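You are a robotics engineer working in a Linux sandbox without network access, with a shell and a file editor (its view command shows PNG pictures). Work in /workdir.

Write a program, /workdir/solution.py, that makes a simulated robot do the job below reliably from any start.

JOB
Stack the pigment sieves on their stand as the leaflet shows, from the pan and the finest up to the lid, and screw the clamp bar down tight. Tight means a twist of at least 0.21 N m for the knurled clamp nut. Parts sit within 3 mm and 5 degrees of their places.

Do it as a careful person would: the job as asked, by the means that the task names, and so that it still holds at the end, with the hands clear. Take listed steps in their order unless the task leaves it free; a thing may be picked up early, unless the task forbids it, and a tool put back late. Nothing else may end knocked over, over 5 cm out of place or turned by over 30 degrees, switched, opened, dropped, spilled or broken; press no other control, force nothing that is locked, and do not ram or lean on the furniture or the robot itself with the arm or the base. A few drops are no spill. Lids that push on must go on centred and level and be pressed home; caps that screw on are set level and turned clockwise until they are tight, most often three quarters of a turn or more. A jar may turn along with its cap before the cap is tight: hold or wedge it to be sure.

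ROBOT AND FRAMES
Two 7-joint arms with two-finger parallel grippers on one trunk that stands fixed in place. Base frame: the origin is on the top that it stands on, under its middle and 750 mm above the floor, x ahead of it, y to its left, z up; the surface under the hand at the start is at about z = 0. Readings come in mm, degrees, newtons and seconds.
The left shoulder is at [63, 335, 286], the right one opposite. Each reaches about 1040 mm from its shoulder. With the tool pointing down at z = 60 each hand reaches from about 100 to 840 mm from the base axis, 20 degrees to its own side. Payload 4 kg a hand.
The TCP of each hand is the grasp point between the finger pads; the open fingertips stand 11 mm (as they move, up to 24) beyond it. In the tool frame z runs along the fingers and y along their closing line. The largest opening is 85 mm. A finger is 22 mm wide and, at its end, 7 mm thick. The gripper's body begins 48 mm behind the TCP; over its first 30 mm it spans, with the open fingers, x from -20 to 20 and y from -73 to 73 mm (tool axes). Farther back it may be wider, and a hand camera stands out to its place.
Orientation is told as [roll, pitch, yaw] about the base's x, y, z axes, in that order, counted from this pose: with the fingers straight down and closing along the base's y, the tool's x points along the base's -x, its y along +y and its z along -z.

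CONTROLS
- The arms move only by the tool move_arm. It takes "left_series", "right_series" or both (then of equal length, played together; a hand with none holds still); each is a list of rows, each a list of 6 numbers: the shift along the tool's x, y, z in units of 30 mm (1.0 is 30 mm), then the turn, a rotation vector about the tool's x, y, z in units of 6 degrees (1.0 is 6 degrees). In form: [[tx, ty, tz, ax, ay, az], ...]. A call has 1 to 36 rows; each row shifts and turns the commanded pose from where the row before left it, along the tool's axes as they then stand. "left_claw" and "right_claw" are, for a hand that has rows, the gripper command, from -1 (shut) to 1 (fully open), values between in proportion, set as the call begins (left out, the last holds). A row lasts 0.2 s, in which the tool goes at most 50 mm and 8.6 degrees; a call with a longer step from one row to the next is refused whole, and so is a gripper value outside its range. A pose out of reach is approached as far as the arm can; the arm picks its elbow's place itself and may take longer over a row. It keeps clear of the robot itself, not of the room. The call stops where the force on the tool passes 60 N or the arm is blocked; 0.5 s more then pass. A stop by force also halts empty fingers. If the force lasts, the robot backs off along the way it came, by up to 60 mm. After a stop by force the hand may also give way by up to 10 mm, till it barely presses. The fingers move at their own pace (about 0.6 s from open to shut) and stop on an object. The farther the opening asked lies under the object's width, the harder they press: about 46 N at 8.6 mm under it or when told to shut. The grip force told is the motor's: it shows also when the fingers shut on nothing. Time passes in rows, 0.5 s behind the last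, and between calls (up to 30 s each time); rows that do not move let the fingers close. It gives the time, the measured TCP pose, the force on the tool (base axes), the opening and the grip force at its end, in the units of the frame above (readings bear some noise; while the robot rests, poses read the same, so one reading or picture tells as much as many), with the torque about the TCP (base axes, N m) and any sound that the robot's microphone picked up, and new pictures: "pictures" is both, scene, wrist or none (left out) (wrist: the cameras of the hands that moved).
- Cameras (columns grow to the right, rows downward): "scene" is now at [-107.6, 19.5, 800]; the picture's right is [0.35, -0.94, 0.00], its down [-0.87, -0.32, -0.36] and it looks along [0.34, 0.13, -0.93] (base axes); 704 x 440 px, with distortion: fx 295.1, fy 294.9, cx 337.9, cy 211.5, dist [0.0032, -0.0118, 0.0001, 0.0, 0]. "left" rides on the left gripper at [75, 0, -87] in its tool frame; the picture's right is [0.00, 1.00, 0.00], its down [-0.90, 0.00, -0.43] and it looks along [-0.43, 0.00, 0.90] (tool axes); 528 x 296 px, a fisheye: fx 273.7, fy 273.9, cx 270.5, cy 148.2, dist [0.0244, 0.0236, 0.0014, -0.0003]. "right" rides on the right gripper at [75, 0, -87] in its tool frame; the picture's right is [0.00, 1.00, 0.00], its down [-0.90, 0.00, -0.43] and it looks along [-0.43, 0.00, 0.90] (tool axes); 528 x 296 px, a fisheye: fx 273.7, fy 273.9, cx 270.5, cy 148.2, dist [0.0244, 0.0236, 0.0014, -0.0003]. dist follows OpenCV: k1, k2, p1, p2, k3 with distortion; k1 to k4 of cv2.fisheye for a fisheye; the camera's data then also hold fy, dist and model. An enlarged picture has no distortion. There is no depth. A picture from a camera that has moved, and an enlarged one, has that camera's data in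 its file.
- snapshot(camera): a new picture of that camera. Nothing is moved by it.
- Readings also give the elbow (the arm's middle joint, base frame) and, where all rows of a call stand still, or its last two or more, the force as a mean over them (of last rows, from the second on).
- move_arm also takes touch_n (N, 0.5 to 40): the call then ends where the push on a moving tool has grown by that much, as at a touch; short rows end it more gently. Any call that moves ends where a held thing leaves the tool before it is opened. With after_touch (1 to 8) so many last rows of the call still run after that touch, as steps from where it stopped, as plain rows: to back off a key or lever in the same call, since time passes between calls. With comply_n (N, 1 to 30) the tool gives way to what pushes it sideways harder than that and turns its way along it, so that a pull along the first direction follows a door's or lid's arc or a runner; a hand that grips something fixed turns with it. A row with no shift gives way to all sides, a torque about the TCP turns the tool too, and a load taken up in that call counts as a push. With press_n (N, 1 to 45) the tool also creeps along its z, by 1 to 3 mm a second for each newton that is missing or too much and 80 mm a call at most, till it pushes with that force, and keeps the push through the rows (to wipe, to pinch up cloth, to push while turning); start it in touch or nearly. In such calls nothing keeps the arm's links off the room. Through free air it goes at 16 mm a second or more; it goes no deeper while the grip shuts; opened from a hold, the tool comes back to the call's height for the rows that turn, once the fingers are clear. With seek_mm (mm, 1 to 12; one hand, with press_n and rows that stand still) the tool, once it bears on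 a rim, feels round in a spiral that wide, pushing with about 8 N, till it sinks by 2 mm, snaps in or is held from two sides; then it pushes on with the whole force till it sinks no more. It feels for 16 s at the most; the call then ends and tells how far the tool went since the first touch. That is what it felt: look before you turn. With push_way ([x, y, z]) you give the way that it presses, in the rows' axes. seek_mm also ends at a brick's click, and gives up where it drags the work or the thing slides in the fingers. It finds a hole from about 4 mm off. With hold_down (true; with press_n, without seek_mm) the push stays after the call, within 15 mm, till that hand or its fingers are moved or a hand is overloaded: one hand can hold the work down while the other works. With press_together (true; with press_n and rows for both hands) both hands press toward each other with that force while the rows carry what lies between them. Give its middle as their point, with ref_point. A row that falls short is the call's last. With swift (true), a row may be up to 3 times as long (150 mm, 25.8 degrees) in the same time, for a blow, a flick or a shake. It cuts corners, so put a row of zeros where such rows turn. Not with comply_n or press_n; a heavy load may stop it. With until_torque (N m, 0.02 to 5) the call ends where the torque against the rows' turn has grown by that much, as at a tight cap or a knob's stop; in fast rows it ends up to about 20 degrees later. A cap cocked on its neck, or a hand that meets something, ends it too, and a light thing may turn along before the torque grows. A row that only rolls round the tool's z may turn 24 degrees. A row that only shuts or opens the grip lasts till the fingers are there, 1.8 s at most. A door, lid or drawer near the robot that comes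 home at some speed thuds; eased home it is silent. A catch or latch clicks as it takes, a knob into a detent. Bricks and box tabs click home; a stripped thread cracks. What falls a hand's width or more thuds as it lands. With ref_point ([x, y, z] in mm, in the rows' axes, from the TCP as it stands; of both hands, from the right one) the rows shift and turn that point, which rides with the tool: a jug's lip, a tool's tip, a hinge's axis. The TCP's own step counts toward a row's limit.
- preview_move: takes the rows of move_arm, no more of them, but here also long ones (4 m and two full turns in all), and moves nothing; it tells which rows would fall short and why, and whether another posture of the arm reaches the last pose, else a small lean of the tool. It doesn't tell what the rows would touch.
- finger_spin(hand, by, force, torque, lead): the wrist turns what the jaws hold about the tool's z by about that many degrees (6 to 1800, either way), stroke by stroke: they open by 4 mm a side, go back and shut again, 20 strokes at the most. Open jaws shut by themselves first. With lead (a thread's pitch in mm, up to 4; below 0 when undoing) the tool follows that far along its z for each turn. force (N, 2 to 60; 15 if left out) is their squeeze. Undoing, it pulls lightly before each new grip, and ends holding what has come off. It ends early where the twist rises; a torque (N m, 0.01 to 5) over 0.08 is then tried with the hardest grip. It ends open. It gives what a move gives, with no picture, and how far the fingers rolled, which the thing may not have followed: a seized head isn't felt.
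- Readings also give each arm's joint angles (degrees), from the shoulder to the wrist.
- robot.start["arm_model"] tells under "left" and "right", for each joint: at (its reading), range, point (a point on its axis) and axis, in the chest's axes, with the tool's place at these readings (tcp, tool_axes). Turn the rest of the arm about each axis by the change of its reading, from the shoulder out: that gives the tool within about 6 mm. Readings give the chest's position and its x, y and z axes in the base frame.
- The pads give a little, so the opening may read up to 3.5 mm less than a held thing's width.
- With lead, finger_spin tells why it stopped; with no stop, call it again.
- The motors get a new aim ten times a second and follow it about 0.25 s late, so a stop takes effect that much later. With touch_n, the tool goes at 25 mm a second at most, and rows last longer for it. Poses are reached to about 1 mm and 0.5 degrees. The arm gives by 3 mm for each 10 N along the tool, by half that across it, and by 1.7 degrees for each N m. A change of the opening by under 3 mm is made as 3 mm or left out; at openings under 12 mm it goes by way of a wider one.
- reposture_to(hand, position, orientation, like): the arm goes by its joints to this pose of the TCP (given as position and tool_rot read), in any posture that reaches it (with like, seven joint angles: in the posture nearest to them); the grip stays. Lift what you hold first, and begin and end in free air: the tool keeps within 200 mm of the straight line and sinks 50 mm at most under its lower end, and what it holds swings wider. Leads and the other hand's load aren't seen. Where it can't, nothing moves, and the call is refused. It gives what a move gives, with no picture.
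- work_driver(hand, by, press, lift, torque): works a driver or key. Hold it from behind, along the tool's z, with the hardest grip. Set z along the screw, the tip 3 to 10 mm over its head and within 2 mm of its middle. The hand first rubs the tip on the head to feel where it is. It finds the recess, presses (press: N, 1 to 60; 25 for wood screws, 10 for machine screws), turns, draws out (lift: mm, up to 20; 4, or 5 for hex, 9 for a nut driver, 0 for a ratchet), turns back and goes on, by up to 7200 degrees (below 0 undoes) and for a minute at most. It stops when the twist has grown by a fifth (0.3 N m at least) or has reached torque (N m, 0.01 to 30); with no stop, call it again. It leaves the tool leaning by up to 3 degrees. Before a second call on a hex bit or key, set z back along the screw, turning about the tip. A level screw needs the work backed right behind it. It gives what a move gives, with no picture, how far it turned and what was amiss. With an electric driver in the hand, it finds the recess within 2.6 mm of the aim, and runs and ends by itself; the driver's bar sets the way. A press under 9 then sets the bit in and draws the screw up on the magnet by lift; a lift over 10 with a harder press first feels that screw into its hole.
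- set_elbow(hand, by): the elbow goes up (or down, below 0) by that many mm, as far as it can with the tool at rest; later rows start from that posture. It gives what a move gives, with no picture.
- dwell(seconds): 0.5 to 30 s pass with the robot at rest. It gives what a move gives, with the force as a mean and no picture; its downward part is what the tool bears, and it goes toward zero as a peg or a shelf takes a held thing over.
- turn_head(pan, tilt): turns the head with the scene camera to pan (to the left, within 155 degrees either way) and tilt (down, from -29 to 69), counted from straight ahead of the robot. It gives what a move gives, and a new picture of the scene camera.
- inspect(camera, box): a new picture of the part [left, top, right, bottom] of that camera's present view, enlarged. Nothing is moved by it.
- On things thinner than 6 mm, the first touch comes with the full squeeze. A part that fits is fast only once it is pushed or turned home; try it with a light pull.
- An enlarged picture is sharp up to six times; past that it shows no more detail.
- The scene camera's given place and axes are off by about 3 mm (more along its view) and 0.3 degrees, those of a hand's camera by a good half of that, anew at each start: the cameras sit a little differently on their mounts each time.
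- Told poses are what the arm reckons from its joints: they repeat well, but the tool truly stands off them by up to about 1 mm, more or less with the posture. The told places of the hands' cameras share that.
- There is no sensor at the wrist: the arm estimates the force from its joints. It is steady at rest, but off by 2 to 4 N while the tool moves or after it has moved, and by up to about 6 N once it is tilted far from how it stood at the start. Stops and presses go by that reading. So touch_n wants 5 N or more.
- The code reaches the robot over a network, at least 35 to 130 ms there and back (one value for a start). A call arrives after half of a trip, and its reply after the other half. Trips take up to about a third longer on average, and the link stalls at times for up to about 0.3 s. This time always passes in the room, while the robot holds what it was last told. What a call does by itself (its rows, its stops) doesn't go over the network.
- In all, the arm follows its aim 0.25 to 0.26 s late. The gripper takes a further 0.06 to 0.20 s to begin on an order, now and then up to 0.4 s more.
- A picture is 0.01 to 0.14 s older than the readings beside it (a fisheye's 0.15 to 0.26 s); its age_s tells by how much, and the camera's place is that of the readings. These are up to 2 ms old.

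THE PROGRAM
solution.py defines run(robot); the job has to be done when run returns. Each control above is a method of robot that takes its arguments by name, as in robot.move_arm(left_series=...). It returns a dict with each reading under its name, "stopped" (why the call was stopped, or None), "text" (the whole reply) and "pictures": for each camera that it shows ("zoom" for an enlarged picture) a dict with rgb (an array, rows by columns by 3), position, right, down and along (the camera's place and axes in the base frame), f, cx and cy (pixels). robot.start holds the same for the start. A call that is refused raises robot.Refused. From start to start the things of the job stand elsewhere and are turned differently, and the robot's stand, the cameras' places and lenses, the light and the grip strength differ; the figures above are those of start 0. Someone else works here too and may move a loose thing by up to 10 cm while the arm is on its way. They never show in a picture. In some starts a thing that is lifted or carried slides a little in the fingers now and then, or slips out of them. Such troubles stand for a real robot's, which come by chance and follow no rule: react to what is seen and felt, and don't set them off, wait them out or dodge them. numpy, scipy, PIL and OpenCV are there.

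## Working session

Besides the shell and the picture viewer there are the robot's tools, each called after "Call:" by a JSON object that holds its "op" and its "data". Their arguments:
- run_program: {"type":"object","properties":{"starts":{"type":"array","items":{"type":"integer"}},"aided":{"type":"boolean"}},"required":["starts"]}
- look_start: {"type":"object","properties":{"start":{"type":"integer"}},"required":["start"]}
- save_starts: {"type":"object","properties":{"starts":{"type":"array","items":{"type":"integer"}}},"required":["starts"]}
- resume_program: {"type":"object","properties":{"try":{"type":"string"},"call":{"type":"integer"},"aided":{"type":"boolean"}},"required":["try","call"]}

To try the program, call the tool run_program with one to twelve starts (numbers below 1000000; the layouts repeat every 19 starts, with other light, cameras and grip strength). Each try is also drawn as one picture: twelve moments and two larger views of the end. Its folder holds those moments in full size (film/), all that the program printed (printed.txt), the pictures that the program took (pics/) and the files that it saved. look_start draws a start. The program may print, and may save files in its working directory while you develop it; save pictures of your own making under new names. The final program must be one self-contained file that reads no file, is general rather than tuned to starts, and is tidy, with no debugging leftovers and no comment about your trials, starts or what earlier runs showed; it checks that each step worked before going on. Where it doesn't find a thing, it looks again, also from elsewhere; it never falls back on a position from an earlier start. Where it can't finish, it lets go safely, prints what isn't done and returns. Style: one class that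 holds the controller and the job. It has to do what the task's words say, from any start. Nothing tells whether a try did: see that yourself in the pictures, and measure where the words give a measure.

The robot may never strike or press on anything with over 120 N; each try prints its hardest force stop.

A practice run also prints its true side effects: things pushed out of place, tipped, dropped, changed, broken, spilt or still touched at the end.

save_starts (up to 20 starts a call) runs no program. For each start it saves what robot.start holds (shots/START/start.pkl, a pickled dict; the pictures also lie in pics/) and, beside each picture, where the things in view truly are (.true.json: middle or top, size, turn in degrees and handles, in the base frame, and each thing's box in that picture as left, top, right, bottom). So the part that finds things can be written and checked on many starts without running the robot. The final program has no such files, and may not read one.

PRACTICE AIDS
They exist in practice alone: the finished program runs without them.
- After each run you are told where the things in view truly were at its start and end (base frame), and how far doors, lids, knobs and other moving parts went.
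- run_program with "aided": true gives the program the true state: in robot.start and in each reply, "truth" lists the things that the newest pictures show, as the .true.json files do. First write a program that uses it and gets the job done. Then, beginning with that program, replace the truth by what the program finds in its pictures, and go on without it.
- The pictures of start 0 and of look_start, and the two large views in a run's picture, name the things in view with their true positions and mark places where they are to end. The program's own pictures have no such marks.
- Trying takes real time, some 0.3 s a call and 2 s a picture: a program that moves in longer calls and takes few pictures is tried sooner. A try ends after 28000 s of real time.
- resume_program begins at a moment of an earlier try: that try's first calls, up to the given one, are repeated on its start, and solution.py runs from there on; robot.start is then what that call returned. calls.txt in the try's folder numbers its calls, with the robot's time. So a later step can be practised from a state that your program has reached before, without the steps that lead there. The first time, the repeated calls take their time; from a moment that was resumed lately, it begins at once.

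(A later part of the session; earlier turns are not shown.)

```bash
            turn(z=heading(rest[:, 0])), (*rest[:2, 3], 11 + part.height / 2)))

    def release(self, opening, back):
        self.grip(opening)
        self.load = None
        self.move(self.tool() @ shift(z=-back), 20.0)

    # ---- putting parts in their places

    def measure_stand(self, view, screens):
        """The stand's pose as this view shows it, with whatever is stacked on it."""
        fit = refine(view, self.column(), STAND_SLACK, screens)
        return fit.pose if fit.score > 0.3 else self.stand

    def insert(self, part):
        """One go at putting the held part in its place."""
        seat = self.stand @ part.seat
        yaws = (0, 180) if part.shape is BAR else np.arange(0, 360, 4)
        poses = [seat @ turn(z=yaw) @ inverse(self.load.held) for yaw in yaws]
        choices = self.ranked([(self.strain(self.hand, pose), self.hand, pose) for pose in poses],
                              part.width + 10, lambda pose: [shift(z=z) @ pose for z in (0, 20, 40, 60)],
                              self.obstacles())
        if not choices:
            self.load.measured = False
            return
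        above = shift(z=part.entry + 14)
        if self.go_to_best(choices, lambda pose: above @ pose) is None:
            if self.load:
                self.check_hold()
            return
        for attempt in range(4):
            view = self.look_at(part, [self.tool() @ self.load.held, seat], 30)
            if not self.check_hold(view) or not self.held_square():
                return
            carried = self.tool() @ self.load.held
            seat = self.measure_stand(view, [self.fingers(), (part.shape, carried)]) @ part.seat
            goal = aligned(part, carried, seat) @ inverse(self.load.held)
            for _ in range(3):
                self.move(shift(z=part.entry + 4) @ goal, 10.0)
                if np.linalg.norm((self.tool() - goal)[:2, 3]) < 0.35:
                    break
            self.feel(shift(z=-5) @ goal)
            if attempt and (self.tool() - goal)[2, 3] > 2.5:
                self.send([[0.0] * 6] * 3, press_n=8, seek_mm=3)
            if (self.tool() - goal)[2, 3] < 2.5 and self.gripping(part):
                self.release(part.width + 10, part.depth + 22)
                self.check_seat(part)
                return
            self.move(above @ goal, 10.0)
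        self.load.measured = False

    def check_seat(self, part):
        """Looks whether a part that was let go on the stand sits in its place."""
        seat = self.stand @ part.seat
        view = self.look_at(part, [seat], 30)
        poses = [shift(z=z) @ seat @ lean for z in (0, 5) for lean in leanings(*[8] * (part.shape is not BAR))]
        fit = fit_part(view, part, poses, 5, (3, 3, 3, 5, 5, 2), [self.fingers(), self.column()], 5)
        if fit.score < SEEN - 0.1:
            part.was_dropped = True
            return
        stand = self.measure_stand(view, [self.fingers(), (part.shape, fit.pose)])
        error = inverse(stand @ part.seat) @ fit.pose
        part.pose = fit.pose
        part.seated = (np.hypot(*error[:2, 3]) < 2.2 and error[2, 3] < (4 if part.shape is NUT else 2.2)
                       and tilt_of(error) < (12 if part.shape is NUT else 4))

    def place(self, part):
        """Works on one part, step by step, till it is seen to sit in its place."""
        for _ in range(40):
            if self.load and self.held_square():
                self.insert(part)
            elif self.load:
                self.set_down()
            elif part.pose is None:
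                self.hunt(part)
            else:
                self.pick(part)
            if part.seated:
                return
        raise RuntimeError(f"the {part.name} would not go into its place")

    def screw_down(self, nut):
        """Runs a nut down its stud and tightens it."""
        home = shift(nut.seat[0, 3], 0, 203)
        opening = nut.width + 10
        tight = 0
        for _ in range(10):
            level = shift(z=np.clip(nut.pose[2, 3] - home[2, 3], 0, 8))
            yaw = lean_and_yaw(self.tool())[1]
            grasp = grasp_pose(nut, moved_to(np.eye(4), (level @ self.stand @ home)[:3, 3]), yaw, 0)
            self.move(shift(z=nut.depth + 6) @ grasp, 20.0, opening)
            self.move(grasp, 10.0)
            self.state = self.robot.finger_spin(hand=self.hand, by=1080, force=20, torque=0.4, lead=1.25)
            held_fast = "torque asked" in str(self.state["stopped"]) + self.state["text"]
            self.move(shift(z=nut.depth + 22) @ self.tool(), 20.0, opening)
            view = self.look_at(nut, [self.stand @ home], 30)
            poses = [shift(z=z) @ self.stand @ home for z in (0, 3, 6)]
            fit = fit_part(view, nut, poses, 3, (2, 2, 3, 1, 1, 1), [self.fingers()], 3)
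            if fit.score > SEEN - 0.1:
                nut.pose = fit.pose
            tight = tight + 1 if held_fast and nut.pose[2, 3] < home[2, 3] + 1.5 else 0
            if tight == 2:
                nut.seat = home
                return
        raise RuntimeError(f"the {nut.name} would not come tight")

    # ---- the job

    def work(self):
        self.find_fixtures()
        self.survey()
        for hand in SIDES:
            self.calibrate_hand(hand)
        for part in self.parts:
            self.place(part)
            if part.shape is NUT:
                self.screw_down(part)
            part.done = True

    def finish(self):
        """Sets down whatever is still held and takes both hands clear."""
        for _ in range(3):
            if self.load:
                self.set_down()
        for hand in sorted(SIDES, key=lambda hand: hand != self.hand):
            self.park(hand)

    def run(self):
        for step in (self.work, self.finish):
            try:
                step()
            except (RuntimeError, self.robot.Refused) as trouble:
                print(f"Stopped: {trouble}.")
        left = [part.name for part in self.parts if not part.done]
        print("Not done: " + ", ".join(left) + "." if left else "The sieves are stacked and clamped.")


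def run(robot):
    SieveStacker(robot).run()
E
sed -i 's/done=False, wrong_spots=\[\])/done=False, was_dropped=False, wrong_spots=[])/' src/a_head.py
sed -i 's/    return (\*unpack(solution.x), np.abs(solution.fun\[:-6\]).max())/    return unpack(solution.x)/' src/c_vision.py
cat > /tmp/t9.py <<'E'
import sys,json,glob;sys.path.insert(0,'/workdir/dev')
from vis import *
class Fake:
    def __init__(s,n): s.start=pickle.load(open(f'/workdir/shots/{n}/start.pkl','rb'))
out=[]
for n in list(range(19))+list(range(100,120)):
    j=SieveStacker(Fake(n))
    for h in SIDES: out.append((round(twist_of(j.shoulders[h],j.tool(h))),round(-SIDES[h]*j.state[h+'_joint angles'][6]),*j.tool(h)[:3,3].round()))
o=np.array(out);print(o.min(0),o.max(0),np.abs(o[:,0]-o[:,1]).max(),np.abs(o[:,0]).max(),j.state['chest position'])
p=make_parts()[1]
for pitch in (-30,0,30):
    g=grasp_pose(p,np.eye(4),0,pitch);print(pitch,pitch_in(inverse(g)),apply(g,[(-11,0,tip_of(54)),(11,0,tip_of(54))]).ravel())
    held=inverse(g);print((DOWN@turn(y=-pitch_in(held))@held)[:3,2],np.allclose((turn(y=pitch_in(held))@DOWN)[:3,:3],held[:3,:3]))
print(len(skin(finger_shape(70)+WRIST_SHAPE)))
E
python3 /tmp/t9.py
```

```text
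[-180. -168.  336. -580.  266.] [179. 159. 543. 413. 374.] 329.0 180.0 [0.1, -0.0, 285.8]
-30 -29.999999999999986 [  4.33   0.     1.   -14.72   0.    12.  ]
[-0.  0.  1.] True
0 7.016709298534876e-15 [ 11.   0.   1. -11.   0.   1.]
[-0.  0.  1.] True
30 30.000000000000004 [14.72  0.   12.   -4.33  0.    1.  ]
[-0.  0.  1.] True
2136
```

Call:
{"op": "run_program", "data": {"starts": [31]}}

```text
start 31: the program ran to its end; ended at 293 s after 203 calls; force stops 0; side effects: none; picture: runs/013_start31/film.png
truly, at the start (base frame, mm): steel pan middle [402.0, 43.0, 27.0], turned 67.0 degrees; blue test sieve middle [618.0, -305.0, 25.0], turned 165.0 degrees; green test sieve middle [650.0, 271.0, 25.0], turned 110.0 degrees; yellow test sieve middle [485.0, -198.0, 25.0], turned -119.0 degrees; orange test sieve middle [555.0, 171.0, 25.0], turned -106.0 degrees; red test sieve middle [545.0, -385.0, 25.0], turned -92.0 degrees; sieve lid middle [394.0, -297.0, 22.0], turned 87.0 degrees; clamp bar middle [631.0, -151.0, 17.0], turned 90.0 degrees; knurled clamp nut middle [557.0, 321.0, 9.0], turned 153.0 degrees; knurled clamp nut middle [457.0, 325.0, 7.0], turned -85.0 degrees; sieve stand middle [520.0, -50.0, 110.0], turned 90.0 degrees; pigment sieves work board middle [505.0, -50.0, 5.0], turned 90.0 degrees; pigment sieves leaflet middle [220.0, 39.0, 133.0], turned 93.0 degrees
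truly, at the end (base frame, mm): steel pan middle [520.0, -50.0, 41.0], turned 68.0 degrees; blue test sieve middle [520.0, -50.0, 65.0], turned -150.0 degrees; green test sieve middle [520.0, -50.0, 86.0], turned 65.0 degrees; yellow test sieve middle [520.0, -50.0, 108.0], turned -91.0 degrees; orange test sieve middle [520.0, -50.0, 130.0], turned -131.0 degrees; red test sieve middle [520.0, -50.0, 152.0], turned -52.0 degrees; sieve lid middle [520.0, -50.0, 171.0], turned 88.0 degrees; clamp bar middle [631.0, -151.0, 17.0], turned 90.0 degrees; knurled clamp nut middle [557.0, 321.0, 9.0], turned 153.0 degrees; knurled clamp nut middle [457.0, 325.0, 7.0], turned -85.0 degrees; wet room sliding door middle [290.0, 773.0, 311.0], slid to 1060.0 (shut 0.0, open 1060.0)
truly, parts that move: wet room sliding door slides from 0 (shut) to 1060 (open) mm: 1060 at the start, 1060 to 1060 on the way, 1060 at the end
Stopped: there is no way to grip the clamp bar.
Not done: clamp bar, first clamp nut, second clamp nut.
```

```bash
cd /workdir && tail -60 runs/013_start31/trace.txt && wc -l src/*.py dev/*.py
```

```text
 246.6       move_arm None ["right joints allow a turn about the tool's z of: [220.0, -220.0]"]
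 249.2       move_arm None ["right joints allow a turn about the tool's z of: [210.0, -200.0]"]
 251.6       move_arm None ["right joints allow a turn about the tool's z of: [220.0, -210.0]"]
 253.0    travel r [519.  -50.6 196.1] lean 1 tw 2 gap 54.0 (0.4s)
 253.0     fit#36 check_hold 0.72 [518.6 -51.3 173.3] tilt 0.1
 253.0    check_hold held [-0.9  0.3 22.8] pitch -0.5 meas True (0.1s)
 253.0     fit#36 measure_stand 0.69 [519.4 -50.3   0.1] tilt 0.0
 253.0    measure_stand [0.3 0.4 0.1] (0.1s)
 253.0      move_arm None ["right joints allow a turn about the tool's z of: [220.0, -210.0]"]
 254.6      move_arm None ["right joints allow a turn about the tool's z of: [220.0, -210.0]"]
 255.5      move_arm None ["right joints allow a turn about the tool's z of: [220.0, -210.0]"]
 259.0     send stopped: stopped in row 8 (right hand): the force on the tool changed by as much as was asked; the commanded pose now lies on the row's line, as far along as the tool got F [0.1, -1.0, -0.5] (0.0s)
 259.0    feel left [0.4 0.4 5.4] r [519.4 -49.6 175.6] lean 0 tw 2 gap 54.0 (0.0s)
 259.0     move_arm None ["right joints allow a turn about the tool's z of: [220.0, -210.0]"]
 260.0      move_arm None ["right joints allow a turn about the tool's z of: [220.0, -210.0]"]
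 261.2     fit#37 check_seat 0.74 [519.1 -50.3 152.9] tilt 0.5
 261.2      fit#37 measure_stand 0.67 [518.7 -51.   -0.4] tilt 0.2
 261.2     measure_stand [-0.4 -0.3 -0.4] (0.1s)
 261.2    check_seat True [ 0.4 -0.   0.6] tilt 0.5 (0.4s)
 261.2  > place lid
 261.2   > pick lid
 261.2       move_arm None ["right joints allow a turn about the tool's z of: [210.0, -210.0]"]
 263.1       move_arm None ["right joints allow a turn about the tool's z of: [210.0, -150.0]"]
 265.3       move_arm None ["right joints allow a turn about the tool's z of: [280.0, -230.0]"]
 266.9    travel r [ 397.1 -298.   145.3] lean 2 tw 22 gap 39.5 (0.2s)
 266.9    fit#38 sight 0.80 [ 393.  -297.5   20.4] tilt 0.3
 266.9      move_arm None ["right joints allow a turn about the tool's z of: [270.0, -220.0]"]
 269.0    fit#39 sight 0.86 [ 392.6 -297.5   21.2] tilt 0.4
 269.0      move_arm None ["right joints allow a turn about the tool's z of: [270.0, -220.0]"]
 270.5      move_arm None ["right joints allow a turn about the tool's z of: [270.0, -220.0]"]
 273.3    feel left [ 0.4  0.2 -0. ] r [ 392.3 -297.4   46.7] lean 0 tw 22 gap 39.5 (0.0s)
 273.3     move_arm None ["right joints allow a turn about the tool's z of: [270.0, -220.0]"]
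 274.4      move_arm None ["right joints allow a turn about the tool's z of: [270.0, -230.0]"]
 276.0     fit#40 check_hold 0.77 [ 392.3 -297.8   82. ] tilt 0.3
 276.0    check_hold held [ 0.3  0.1 25.4] pitch 0.1 meas True (0.1s)
 276.0   > insert lid
 276.0       move_arm None ["right joints allow a turn about the tool's z of: [200.0, -150.0]"]
 278.9       move_arm None ["right joints allow a turn about the tool's z of: [200.0, -210.0]"]
 281.2       move_arm None ["right joints allow a turn about the tool's z of: [210.0, -210.0]"]
 282.6    travel r [518.8 -51.6 217. ] lean 0 tw -2 gap 23.6 (0.5s)
 282.6     fit#41 check_hold 0.72 [519.1 -51.7 192.1] tilt 0.3
 282.6    check_hold held [ 0.3  0.2 24.9] pitch -0.1 meas True (0.1s)
 282.6     fit#41 measure_stand 0.67 [518.8 -50.8  -0.1] tilt 0.1
 282.6    measure_stand [-0.2 -0.1 -0.1] (0.1s)
 282.6      move_arm None ["right joints allow a turn about the tool's z of: [210.0, -210.0]"]
 286.5     send stopped: stopped in row 8 (right hand): the force on the tool changed by as much as was asked; the commanded pose now lies on the row's line, as far along as the tool got F [1.1, -0.3, -0.4] (0.0s)
 286.5    feel left [-0.2  0.2  5.2] r [518.6 -50.1 196.2] lean 0 tw -2 gap 23.6 (0.0s)
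 286.5     move_arm None ["right joints allow a turn about the tool's z of: [210.0, -210.0]"]
 287.5      move_arm None ["right joints allow a turn about the tool's z of: [210.0, -210.0]"]
 288.7     fit#42 check_seat 0.81 [519.3 -50.  171.4] tilt 0.5
 288.7      fit#42 measure_stand 0.69 [518.7 -50.8  -1. ] tilt 0.2
 288.7     measure_stand [-0.3 -0.1 -1. ] (0.1s)
 288.7    check_seat True [ 0.7 -0.2  0.1] tilt 0.5 (0.3s)
 288.7  > place clamp bar
 288.7   > pick clamp bar
 288.7  > finish
 288.7      move_arm None ["right joints allow a turn about the tool's z of: [210.0, -210.0]"]
 290.6      move_arm None ["right joints allow a turn about the tool's z of: [190.0, -150.0]"]
 293.4   travel r [ 379.2 -421.1  388.6] lean 0 tw 16 gap 34.6 (0.2s)
 293.4  real 349 s cpu 40 s
    91 src/a_head.py
   238 src/b_geom.py
   225 src/c_vision.py
   605 src/d_robot.py
     4 dev/build.py
    43 dev/collect.py
  1159 dev/core.py
    24 dev/dims.py
    16 dev/sheet.py
    19 dev/side.py
    83 dev/trace.py
    19 dev/vis.py
   126 dev/xlib.py
  2652 total
```

```bash
cd /workdir && cat src/a_head.py src/b_geom.py
```

```text
"""Stack the pigment sieves on their stand and screw the clamp bar down.

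Lengths are in mm and angles in degrees. A pose is a 4 x 4 matrix in the base frame. A shape is
a tuple of tubes and boxes, and a body is a pair of a shape and a pose. The same shapes serve to
find things by their edges in the pictures and to keep the hands clear of them.
"""
from collections import namedtuple
from functools import lru_cache
from types import SimpleNamespace

import cv2
import numpy as np
from scipy.ndimage import map_coordinates, maximum_filter
from scipy.optimize import least_squares
from scipy.spatial.transform import Rotation

# ------------------------------------------------------------------------------------ shapes

Solid = namedtuple("Solid", "round a b low high x y")
Fit = namedtuple("Fit", "score pose")


def tube(outer, inner, low, high, x=0.0, y=0.0):
    return Solid(True, outer, inner, low, high, x, y)


def box(half_x, half_y, low, high, x=0.0, y=0.0):
    return Solid(False, half_x, half_y, low, high, x, y)


POST_X = 60.0
SIEVE = (tube(27, 24.4, -7.6, 14), tube(24.2, 0, -12, -7.6))
PAN = (tube(27, 24.5, -9.5, 16), tube(24.2, 0, -14, -9.3))
LID = (tube(11.8, 0, -2.5, 10.4), tube(27, 0, -4.8, -2.5), tube(24, 0, -9.7, -4.8))
BAR = (box(75.7, 11.8, -5.8, 6), tube(4.55, 0, 6, 6, -POST_X), tube(4.55, 0, 6, 6, POST_X))
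NUT = (tube(13.8, 4.2, -3, 7), tube(8, 4.2, -7, -3))
STAND = (tube(31.2, 24.9, 25, 31),
         tube(6.5, 0, 25, 184, -POST_X), tube(6.5, 0, 25, 184, POST_X),
         tube(4, 0, 184, 208, -POST_X), tube(4, 0, 184, 208, POST_X))
PLATE = (box(85, 55, 11, 25),)
BOARD = (box(360, 150, 0, 11),)
LEAFLET = (box(210, 96, 0, 2), box(210, 1, 2, 265, 0, -93))
LEAFLET_LEAN = np.array([[1, 0, 0, 0], [0, 1, 0.577, 0], [0, 0, 1, 0], [0, 0, 0, 1]])
TABLE = (box(2000, 2000, -100, 0),)
CLUTTER = (box(2000, 2000, -100, 45),)

# A tint is a hue, how far the hue may be off, and the least and most saturation.
STEEL = (0, 180, 0.0, 0.28)
BRASS = (39, 11, 0.5, 1.0)
SIEVE_TINTS = {"blue 45": (227, 20, 0.3, 1.0), "green 63": (118, 35, 0.28, 1.0),
               "yellow 90": (46, 12, 0.47, 1.0), "orange 125": (20, 10, 0.5, 1.0),
               "red 180": (1, 11, 0.4, 1.0)}


def make_parts():
    """The parts in the leaflet's order.

    Each has its width where it is gripped, its height, how deep the fingers reach down its sides,
    the place of its middle on the stand, and how far above that place it first meets the stand.
    """
    def part(name, shape, tint, width, height, depth, seat, entry):
        return SimpleNamespace(name=name, shape=shape, tint=tint, width=width, height=height,
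                               depth=depth, seat=seat, entry=entry, pose=None, seated=False,
                               done=False, was_dropped=False, wrong_spots=[])

    return ([part("pan", PAN, STEEL, 54, 32, 14, shift(z=40.8), 6)]
            + [part(f"{name} um sieve", SIEVE, tint, 54, 28, 13, shift(z=64.7 + 21.9 * level), 6)
               for level, (name, tint) in enumerate(SIEVE_TINTS.items())]
            + [part("lid", LID, STEEL, 24, 22, 10, shift(z=171.3), 6),
               part("clamp bar", BAR, STEEL, 24, 12, 8.5, shift(z=190), 26)]
            + [part(f"{name} clamp nut", NUT, BRASS, 28, 14, 9, shift(x=x, z=210), 7)
               for name, x in (("first", -POST_X), ("second", POST_X))])


def tip_of(gap):
    """How far the fingertips stand beyond the TCP at this opening."""
    return np.sqrt(57.15 ** 2 - (gap / 2 - 5.1) ** 2) - 32.2


def finger_shape(gap):
    half, tip = round(gap) / 2, tip_of(round(gap))
    spread = (64 - 0.78 * half) / 2
    return tuple(solid for side in (-1, 1) for solid in (
        box(11, 3.75, tip - 38, tip, y=side * (half + 3.75)),
        box(11, 7.25, tip - 50, tip - 8, y=side * (half + 7.25)),
        box(14, spread, -92, tip - 40, y=side * (half + 2 + spread))))


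WRIST_SHAPE = (box(20, 43, -100, -45), tube(37.5, 0, -190, -100), tube(48, 0, -350, -190),
               box(12.5, 17, -117, -80, x=-42.5), box(31, 13, -112, -80, x=67),
               box(21, 46, -160, -138, x=58))

# ---------------------------------------------------------------------------------- geometry


def shift(x=0.0, y=0.0, z=0.0):
    pose = np.eye(4)
    pose[:3, 3] = x, y, z
    return pose


def turn(x=0.0, y=0.0, z=0.0):
    """The turn by this rotation vector."""
    pose = np.eye(4)
    pose[:3, :3] = Rotation.from_rotvec([x, y, z], degrees=True).as_matrix()
    return pose


def inverse(pose):
    return np.linalg.inv(pose)


def apply(pose, points):
    return np.asarray(points, float) @ pose[:3, :3].T + pose[:3, 3]


def moved_to(pose, position):
    return shift(*(position - pose[:3, 3])) @ pose


def rotation_vector(pose):
    return Rotation.from_matrix(pose[:3, :3]).as_rotvec(degrees=True)


def tilt_of(pose):
    """The angle between a pose's z and the z of the frame that it is given in."""
    return np.degrees(np.arccos(np.clip(pose[2, 2], -1, 1)))


def heading(vector):
    return np.degrees(np.arctan2(vector[1], vector[0]))


def wrapped(angle):
    return (angle + 180) % 360 - 180


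def hidden(points, eye, body, margin):
    """Which points the body, grown by the margin, hides from the eye."""
    shape, pose = body
    back = inverse(pose)
    origin = apply(back, eye)
    rays = apply(back, points) - origin
    rays[np.abs(rays) < 1e-6] = 1e-6
    hit = np.zeros(len(points), bool)
    for solid in shape:
        centre = np.array([solid.x, solid.y, (solid.low + solid.high) / 2]) - origin
        half = np.array([solid.a, solid.a if solid.round else solid.b,
                         (solid.high - solid.low) / 2]) + margin
        middle, spread = centre / rays, half / np.abs(rays)
        enter = np.maximum((middle - spread).max(1), 0)
        leave = np.minimum((middle + spread).min(1), 1)
        through = enter < leave
        if solid.round:
            flat = rays[:, :2]
            nearest = np.clip(flat @ centre[:2] / (flat ** 2).sum(1), enter, leave)
            radii = np.linalg.norm(np.stack([nearest, enter, leave])[..., None] * flat - centre[:2],
                                   axis=2)
            through &= (radii[0] < solid.a + margin) & (radii.max(0) > solid.b - margin * (solid.b > 0))
        hit |= through
    return hit


def segment(start, end, step):
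    """Points along a straight edge, each with the edge's direction."""
    start, way = np.array(start, float), np.subtract(end, start)
    length = np.linalg.norm(way)
    count = int(round(length / step))
    shares = (np.arange(count)[:, None] + 0.5) / max(count, 1)
    return np.hstack([start + shares * way, np.tile(way / max(length, 1e-9), (count, 1))])


@lru_cache(maxsize=None)
def creases(shape, step):
    """Points along the rims and edges of a shape, each with the edge's direction."""
    edges = []
    for solid in shape:
        centre = np.array([solid.x, solid.y, 0, 0, 0, 0])
        for z in (solid.low, solid.high):
            if solid.round:
                for radius in filter(None, (solid.a, solid.b)):
                    angles = np.linspace(0, 2 * np.pi, max(12, int(6.3 * radius / step)), False)
                    cos, sin = np.cos(angles), np.sin(angles)
                    edges.append(centre + np.c_[radius * cos, radius * sin, z + 0 * cos,
                                                -sin, cos, 0 * cos])
            else:
                corners = [(solid.a, solid.b), (-solid.a, solid.b), (-solid.a, -solid.b),
                           (solid.a, -solid.b)]
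                for this, other in zip(corners, corners[1:] + corners[:1]):
                    edges.append(centre + segment((*this, z), (*other, z), step))
                    edges.append(centre + segment((*this, solid.low), (*this, z), step))
    return np.vstack(edges)


def outline(body, eye, step):
    """Points and directions of the edges and contours that a body shows to the eye."""
    shape, pose = body
    local_eye = apply(inverse(pose), eye)
    edges = [creases(shape, step)]
    for solid in shape:
        toward = local_eye[:2] - (solid.x, solid.y)
        distance = np.linalg.norm(toward)
        if solid.round and distance > solid.a:
            for side in (-1, 1):
                angle = np.arctan2(toward[1], toward[0]) + side * np.arccos(solid.a / distance)
                spot = solid.x + solid.a * np.cos(angle), solid.y + solid.a * np.sin(angle)
                pace = step / np.sin(np.arctan2(distance, abs(local_eye[2] - solid.high)))
                edges.append(segment((*spot, solid.low), (*spot, solid.high), pace))
    edges = np.vstack(edges)
    points = apply(pose, edges[:, :3])
    shown = ~hidden(points, eye, body, -0.1)
    return points[shown], edges[shown, 3:] @ pose[:3, :3].T


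def distance_to(body, points):
    """How far the nearest point is from a body's filled solids; below 0 where it is inside."""
    shape, pose = body
    local = apply(inverse(pose), points)
    nearest = np.inf
    for solid in shape:
        x, y = np.abs(local[..., 0] - solid.x), np.abs(local[..., 1] - solid.y)
        across = np.hypot(x, y) - solid.a if solid.round else np.maximum(x - solid.a, y - solid.b)
        along = np.maximum(solid.low - local[..., 2], local[..., 2] - solid.high)
        apart = np.where((across > 0) & (along > 0), np.hypot(across, along), np.maximum(across, along))
        nearest = min(nearest, apart.min())
    return nearest


@lru_cache(maxsize=None)
def skin(shape):
    """Points all over the faces of a shape, close enough that no post slips between them."""
    points = []
    for solid in shape:
        levels = np.linspace(solid.low, solid.high, 2 + int((solid.high - solid.low) / 12))
        half_y = solid.a if solid.round else solid.b
        x, y = (grid.ravel() for grid in np.meshgrid(np.linspace(-1, 1, 2 + int(solid.a / 5)),
                                                     np.linspace(-1, 1, 2 + int(half_y / 5))))
        ring = np.maximum(np.abs(x), np.abs(y))
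        squeeze = ring / (np.hypot(x, y) + 1e-9) if solid.round else 1
        flat = np.c_[solid.x + solid.a * x * squeeze, solid.y + half_y * y * squeeze]
        for z in levels:
            layer = flat if z in (solid.low, solid.high) else flat[ring > 0.999]
            points.append(np.c_[layer, np.full(len(layer), z)])
    return np.vstack(points)


def clearances(points, poses, obstacles):
    """For each obstacle, how near these points come to it as they ride through the poses."""
    swept = np.vstack([apply(pose, points) for pose in poses])
    return np.array([distance_to(body, swept) for body in obstacles])


def stacked(parts):
    """The stand with these parts in their places, as one shape."""
    return STAND + tuple(solid._replace(low=solid.low + part.seat[2, 3],
                                        high=solid.high + part.seat[2, 3],
                                        x=solid.x + part.seat[0, 3])
                         for part in parts for solid in part.shape)


def overlap(body, other):
    return min(distance_to(body, other[1][:3, 3]), distance_to(other, body[1][:3, 3])) < 6


# ------------------------------------------------------------------------------- tool poses

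DOWN = turn(y=180)
WRIST = (0, 0, -309.5)


def lean_and_yaw(pose):
    """A tool pose's turn, as a turn about the vertical and then a lean (a rotation vector)."""
    axis = np.cross((0, 0, 1), -pose[:3, 2])
    lean = axis / (np.linalg.norm(axis) + 1e-12) * tilt_of(pose @ DOWN)
    return lean, heading((turn(*-lean) @ pose @ DOWN)[:, 0])


def bearing(shoulder, pose):
    return heading(apply(pose, WRIST) - shoulder)


def twist_of(shoulder, pose):
    """How far the wrist is rolled from its middle, where the camera points away from the shoulder."""
    return wrapped(lean_and_yaw(pose)[1] - 180 - bearing(shoulder, pose))


def in_reach(shoulder, pose, spare=0.0):
    return 264 + spare < np.linalg.norm(apply(pose, WRIST) - shoulder) < 724 - spare


def between(shoulder, start, goal, shares):
    """Tool poses on the straight way to the goal, rolling the way that the wrist allows."""
    (lean, yaw), goal_lean = lean_and_yaw(start), lean_and_yaw(goal)[0]
    roll = (twist_of(shoulder, goal) - twist_of(shoulder, start)
            + wrapped(bearing(shoulder, goal) - bearing(shoulder, start)))
    return [shift(*(start + share * (goal - start))[:3, 3]) @ turn(*(lean + share * (goal_lean - lean)))
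            @ turn(z=yaw + share * roll) @ DOWN for share in shares]


def way(shoulder, start, goal, stride, swing=7.5):
    """The poses from start to goal, no more than a stride and a swing apart."""
    nudged = between(shoulder, start, goal, [0.01])[0]
    angle = 100 * np.linalg.norm(rotation_vector(inverse(start) @ nudged))
    count = int(max(np.linalg.norm((goal - start)[:3, 3]) / stride, angle / swing)) + 1
    return between(shoulder, start, goal, np.linspace(0, 1, count + 1))


def rows_through(poses):
    steps = [inverse(here) @ there for here, there in zip(poses, poses[1:])]
    return [np.r_[step[:3, 3] / 30, rotation_vector(step) / 6].tolist() for step in steps]


def grasp_pose(part, end, yaw, pitch):
    """The tool's pose as it grips a part from its end, pitched about the line between the fingers."""
    corner = 8 * np.clip(pitch / 40, -1, 1)
    depth = part.depth - (11 - abs(corner)) * abs(np.sin(np.radians(pitch)))
    return (end @ turn(z=yaw) @ shift(z=part.height / 2 - depth) @ DOWN @ turn(y=-pitch)
            @ shift(-corner, 0, -tip_of(part.width)))


def pitch_in(held):
    """How far a held part is turned from upright, about the line between the fingers."""
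    return np.degrees(np.arctan2(-held[0, 2], -held[2, 2]))


def aligned(part, pose, seat):
    """The part's pose on the seat that takes the least turning from this pose."""
    yaw = lean_and_yaw(inverse(seat) @ pose @ DOWN)[1]
    return seat @ turn(z=180 * round(yaw / 180) if part.shape is BAR else yaw)
```

```bash
cd /workdir && cat src/c_vision.py
```

```text
# ------------------------------------------------------------------------------------ vision


def camera_pose(picture):
    pose = shift(*picture["position"])
    axes = np.column_stack([picture["right"], picture["down"], picture["along"]])
    pose[:3, :3] = Rotation.from_matrix(axes).as_matrix()
    return pose


def make_view(picture, correction=np.eye(4), grey=128.0):
    """An enlarged picture with its camera, whose pose is corrected and whose grey is known."""
    pose = camera_pose(picture) @ correction
    return SimpleNamespace(rgb=np.asarray(picture["rgb"], np.float32), pose=pose, eye=pose[:3, 3],
                           back=inverse(pose), f=picture["f"], grey=grey, fields={},
                           middle=np.array([picture["cx"], picture["cy"]]))


def project(view, points):
    local = apply(view.back, points)
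    return view.middle + view.f * local[..., :2] / np.maximum(local[..., 2:], 1)


def lift(view, pixels, height):
    """Where the rays through these pixels meet a level plane."""
    rays = np.c_[(pixels - view.middle) / view.f, np.ones(len(pixels))] @ view.pose[:3, :3].T
    return view.eye + rays * (height - view.eye[2]) / np.minimum(rays[:, 2:], -1e-3)


def pixels_per_mm(view, point):
    return view.f / max(apply(view.back, point)[2], 1)


def in_picture(view, pixels):
    return np.all((pixels > 2) & (pixels < np.array(view.rgb.shape[1::-1]) - 3), axis=-1)


def edge_field(view, blur):
    """Each pixel's edge as a complex number: its contrast squared, at twice its angle."""
    blur = max(1.0, round(2 * blur) / 2)
    if blur not in view.fields:
        tones = cv2.GaussianBlur(np.log(view.rgb + 20), (0, 0), blur)
        down, right = np.gradient(tones, axis=(0, 1))
        field = ((right + 1j * down) ** 2).mean(2) * blur ** 2
        field[[0, -1]] = field[:, [0, -1]] = 0
        view.fields[blur] = field / (np.abs(field) + 0.012 ** 2), field
    return view.fields[blur]


def image_edges(view, body, step, screens):
    """The edge points of a body that no screen hides, their pixels and their normals there."""
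    points, ways = outline(body, view.eye, step)
    for screen in screens:
        shown = ~hidden(points, view.eye, screen, 0.5)
        points, ways = points[shown], ways[shown]
    pixels = project(view, points)
    along = project(view, points + 0.1 * ways) - pixels
    normals = along[:, ::-1] * (1, -1) / (np.linalg.norm(along, axis=1, keepdims=True) + 1e-9)
    return points, pixels, normals


def slide(view, body, reach, pace, screens):
    """Slides a body level by up to the reach, to where its edges agree best with the picture."""
    pose = body[1]
    scale = pixels_per_mm(view, pose[:3, 3])
    pace = max(pace, 1.2 / scale)
    field = edge_field(view, 0.7 * pace * scale)[0]
    points, pixels, normals = image_edges(view, body, 3 * pace, screens)
    steps = pace * np.arange(-(reach // pace), reach // pace + 1)
    moves = np.stack(np.meshgrid(steps, steps), -1).reshape(-1, 2)
    rates = np.stack([project(view, points + axis) - pixels for axis in np.eye(3)[:2]])
    columns, rows = (np.clip(pixels[:, k] + 0.5 + moves @ rates[..., k], 0, size - 1).astype(int)
                     for k, size in enumerate(field.shape[::-1]))
    expected = ((normals[:, 0] - 1j * normals[:, 1]) ** 2).astype(np.complex64)
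    scores = (field[rows, columns] @ expected).real / max(len(pixels), 20)
    best = np.argmax(scores)
    return Fit(scores[best], shift(*moves[best]) @ pose)


def edge_offsets(view, pixels, normals, window, blur):
    """How far along each normal the picture has an edge, and how sure that is."""
    soft, field = edge_field(view, blur)
    steps = np.linspace(-2.5, 2.5, 31) * window
    spots = (pixels[:, None] + steps[:, None] * normals[:, None]).T[::-1]
    expected = (normals[:, 0] - 1j * normals[:, 1]) ** 2
    profile = (map_coordinates(field, spots, order=1) * expected).real.T
    strength = (map_coordinates(soft, spots, order=1) * expected).real.T[:, 1:-1]
    before, here, after = profile[:, :-2], profile[:, 1:-1], profile[:, 2:]
    peak = (here > before) & (here >= after) & (strength > 0)
    bend = np.minimum(before - 2 * here + after, -1e-12)
    places = steps[1:-1] + np.clip(0.5 * (before - after) / bend, -1, 1) * (steps[1] - steps[0])
    weights = peak * strength ** 2 * np.exp(-0.5 * (places / window) ** 2)
    return (weights * places).sum(1) / (weights.sum(1) + 1e-9), weights.max(1)


def refine(view, body, slack, screens=(), windows=(1.5, 0.8, 0.4)):
    """Fits a body's pose to the edges in a picture.

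    The slack tells how far the pose may be off along and about the body's own axes, the windows
    how far from its edges the picture is searched, round by round.
    """
    shape, pose = body
    axes = np.kron(np.eye(2), pose[:3, :3])
    stiffness = inverse(axes @ np.diag(np.square(slack)) @ axes.T)
    scale = pixels_per_mm(view, pose[:3, 3])
    travelled, sure = np.zeros(6), np.zeros(1)
    for window in np.repeat(windows, 3):
        window = max(window * scale, 1.0)
        points, pixels, normals = image_edges(view, (shape, pose), 2.0, screens)
        shown = in_picture(view, pixels)
        if shown.sum() < 20:
            return Fit(0.0, pose)
        points, pixels, normals = points[shown], pixels[shown], normals[shown]
        offsets, sure = edge_offsets(view, pixels, normals, window, window / 3)
        pull = np.stack([((project(view, points + axis) - pixels) * normals).sum(1)
                         for axis in np.eye(3)], 1)
        jacobian = np.c_[pull, np.radians(np.cross(points - pose[:3, 3], pull))]
        weighted = jacobian.T * sure / (1.5 * window) ** 2
        step = np.linalg.solve(weighted @ jacobian + stiffness,
                               weighted @ offsets - stiffness @ travelled)
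        travelled += step
        pose = moved_to(turn(*step[3:]) @ pose, pose[:3, 3] + step[:3])
    return Fit(sure.mean(), pose)


def search(view, shape, poses, reach, slack, screens=(), pace=1.5, tries=4):
    """The best fit of a shape, begun from each of the poses."""
    rough = sorted((slide(view, (shape, pose), reach, pace, screens) for pose in poses),
                   key=lambda fit: -fit.score)
    if rough[0].score < 0.35:
        return Fit(0.0, rough[0].pose)
    windows = pace * np.array([1, 0.55, 0.3])
    return max((refine(view, (shape, fit.pose), slack, screens, windows) for fit in rough[:tries]),
               key=lambda fit: fit.score)


def busy_spots(view, centre):
    """Places on the table where edges of all directions crowd together, as they do on a part."""
    scale = pixels_per_mm(view, centre)
    field = edge_field(view, scale)[0]
    total, real, imaginary = (cv2.GaussianBlur(layer, (0, 0), 14 * scale)
                              for layer in (np.abs(field), field.real, field.imag))
    busy = total - np.hypot(real, imaginary)
    peaks = (busy == maximum_filter(busy, int(24 * scale))) & (busy > 0.08)
    return lift(view, np.argwhere(peaks)[:, ::-1], 20.0)


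def colours_at(view, points):
    pixels = project(view, points)
    columns, rows = np.rint(pixels[in_picture(view, pixels)]).astype(int).T
    return view.rgb[rows, columns]


def level_patch(centre, radius):
    steps = np.linspace(-radius, radius, 41)
    return centre + np.stack(np.meshgrid(steps, steps, [0.0]), -1).reshape(-1, 3)


def board_grey(view, board):
    """The board's colour in this picture, which tells the camera's cast."""
    return np.median(colours_at(view, apply(board, level_patch((0, 0, 11), 130))), axis=0)


def tint_share(view, points, tint):
    """The share of these points at which the picture shows the tint."""
    colours = colours_at(view, points)
    if not len(colours):
        return 0.0
    hue, saturation, _ = cv2.cvtColor(np.float32([colours / view.grey]), cv2.COLOR_RGB2HSV)[0].T
    return np.mean((np.abs(wrapped(hue - tint[0])) <= tint[1])
                   & (saturation >= tint[2]) & (saturation <= tint[3]))


def fit_part(view, part, poses, reach, slack, screens, tries=4):
    """The best fit of a part, marked down where the picture lacks its tint."""
    score, pose = search(view, part.shape, poses, reach, slack, screens, tries=tries)
    patch = level_patch(pose[:3, 3], 1.6 * part.shape[0].a)
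    own = hidden(2 * patch - view.eye, view.eye, (part.shape[:1], pose), -0.6)
    for screen in screens:
        own &= ~hidden(patch, view.eye, screen, 0.5)
    return Fit(score * min(1.0, tint_share(view, patch[own], part.tint) / 0.6), pose)


def leanings(*tilts):
    """The upright pose and, for each of these tilts, poses that lean so in all directions."""
    poses = [np.eye(4)]
    for tilt in tilts:
        count = max(1, int(round(24 * np.sin(np.radians(tilt)) ** 0.8)))
        poses += [turn(z=360 * k / count) @ turn(x=tilt) for k in range(count)]
    return poses


def resting_poses(shape, spot, toppled):
    """The ways in which a part may lie at a busy spot; a bar has one of its holes there."""
    if shape is BAR:
        turns = [turn(z=angle) @ shift(x=POST_X) for angle in range(0, 360, 5)]
    elif shape is NUT:
        turns = leanings(22, 45, 90, *[180] * toppled)
    else:
        turns = leanings(12, 24, *[40, 90, 160, 180] * toppled)
    corners = creases(shape, 6.0)[:, :3]
    return [shift(*spot[:2], spot[2] - apply(pose, corners)[:, 2].min()) @ pose for pose in turns]


def calibrate(sightings):
    """A hand camera's mounting error and the stand's pose, from the stand as seen in turned views.

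    A sighting is the camera's given pose and the stand's pose as fitted with it.
    """
    marks = np.array([(x, 0, z) for x in (-POST_X, POST_X) for z in (30, 200)])
    first = sightings[0][1]

    def unpack(values):
        return (shift(*values[:3]) @ turn(*values[3:6]),
                shift(*(first[:2, 3] + values[6:8])) @ turn(z=heading(first[:, 0]) + values[8]))

    def misfit(values):
        correction, stand = unpack(values)
        errors = [apply(camera @ correction @ inverse(camera) @ seen, marks) - apply(stand, marks)
                  for camera, seen in sightings]
        return np.r_[np.ravel(errors), values[:3] / 5, values[3:6] / 0.3]

    solution = least_squares(misfit, np.zeros(9))
    return unpack(solution.x)
```

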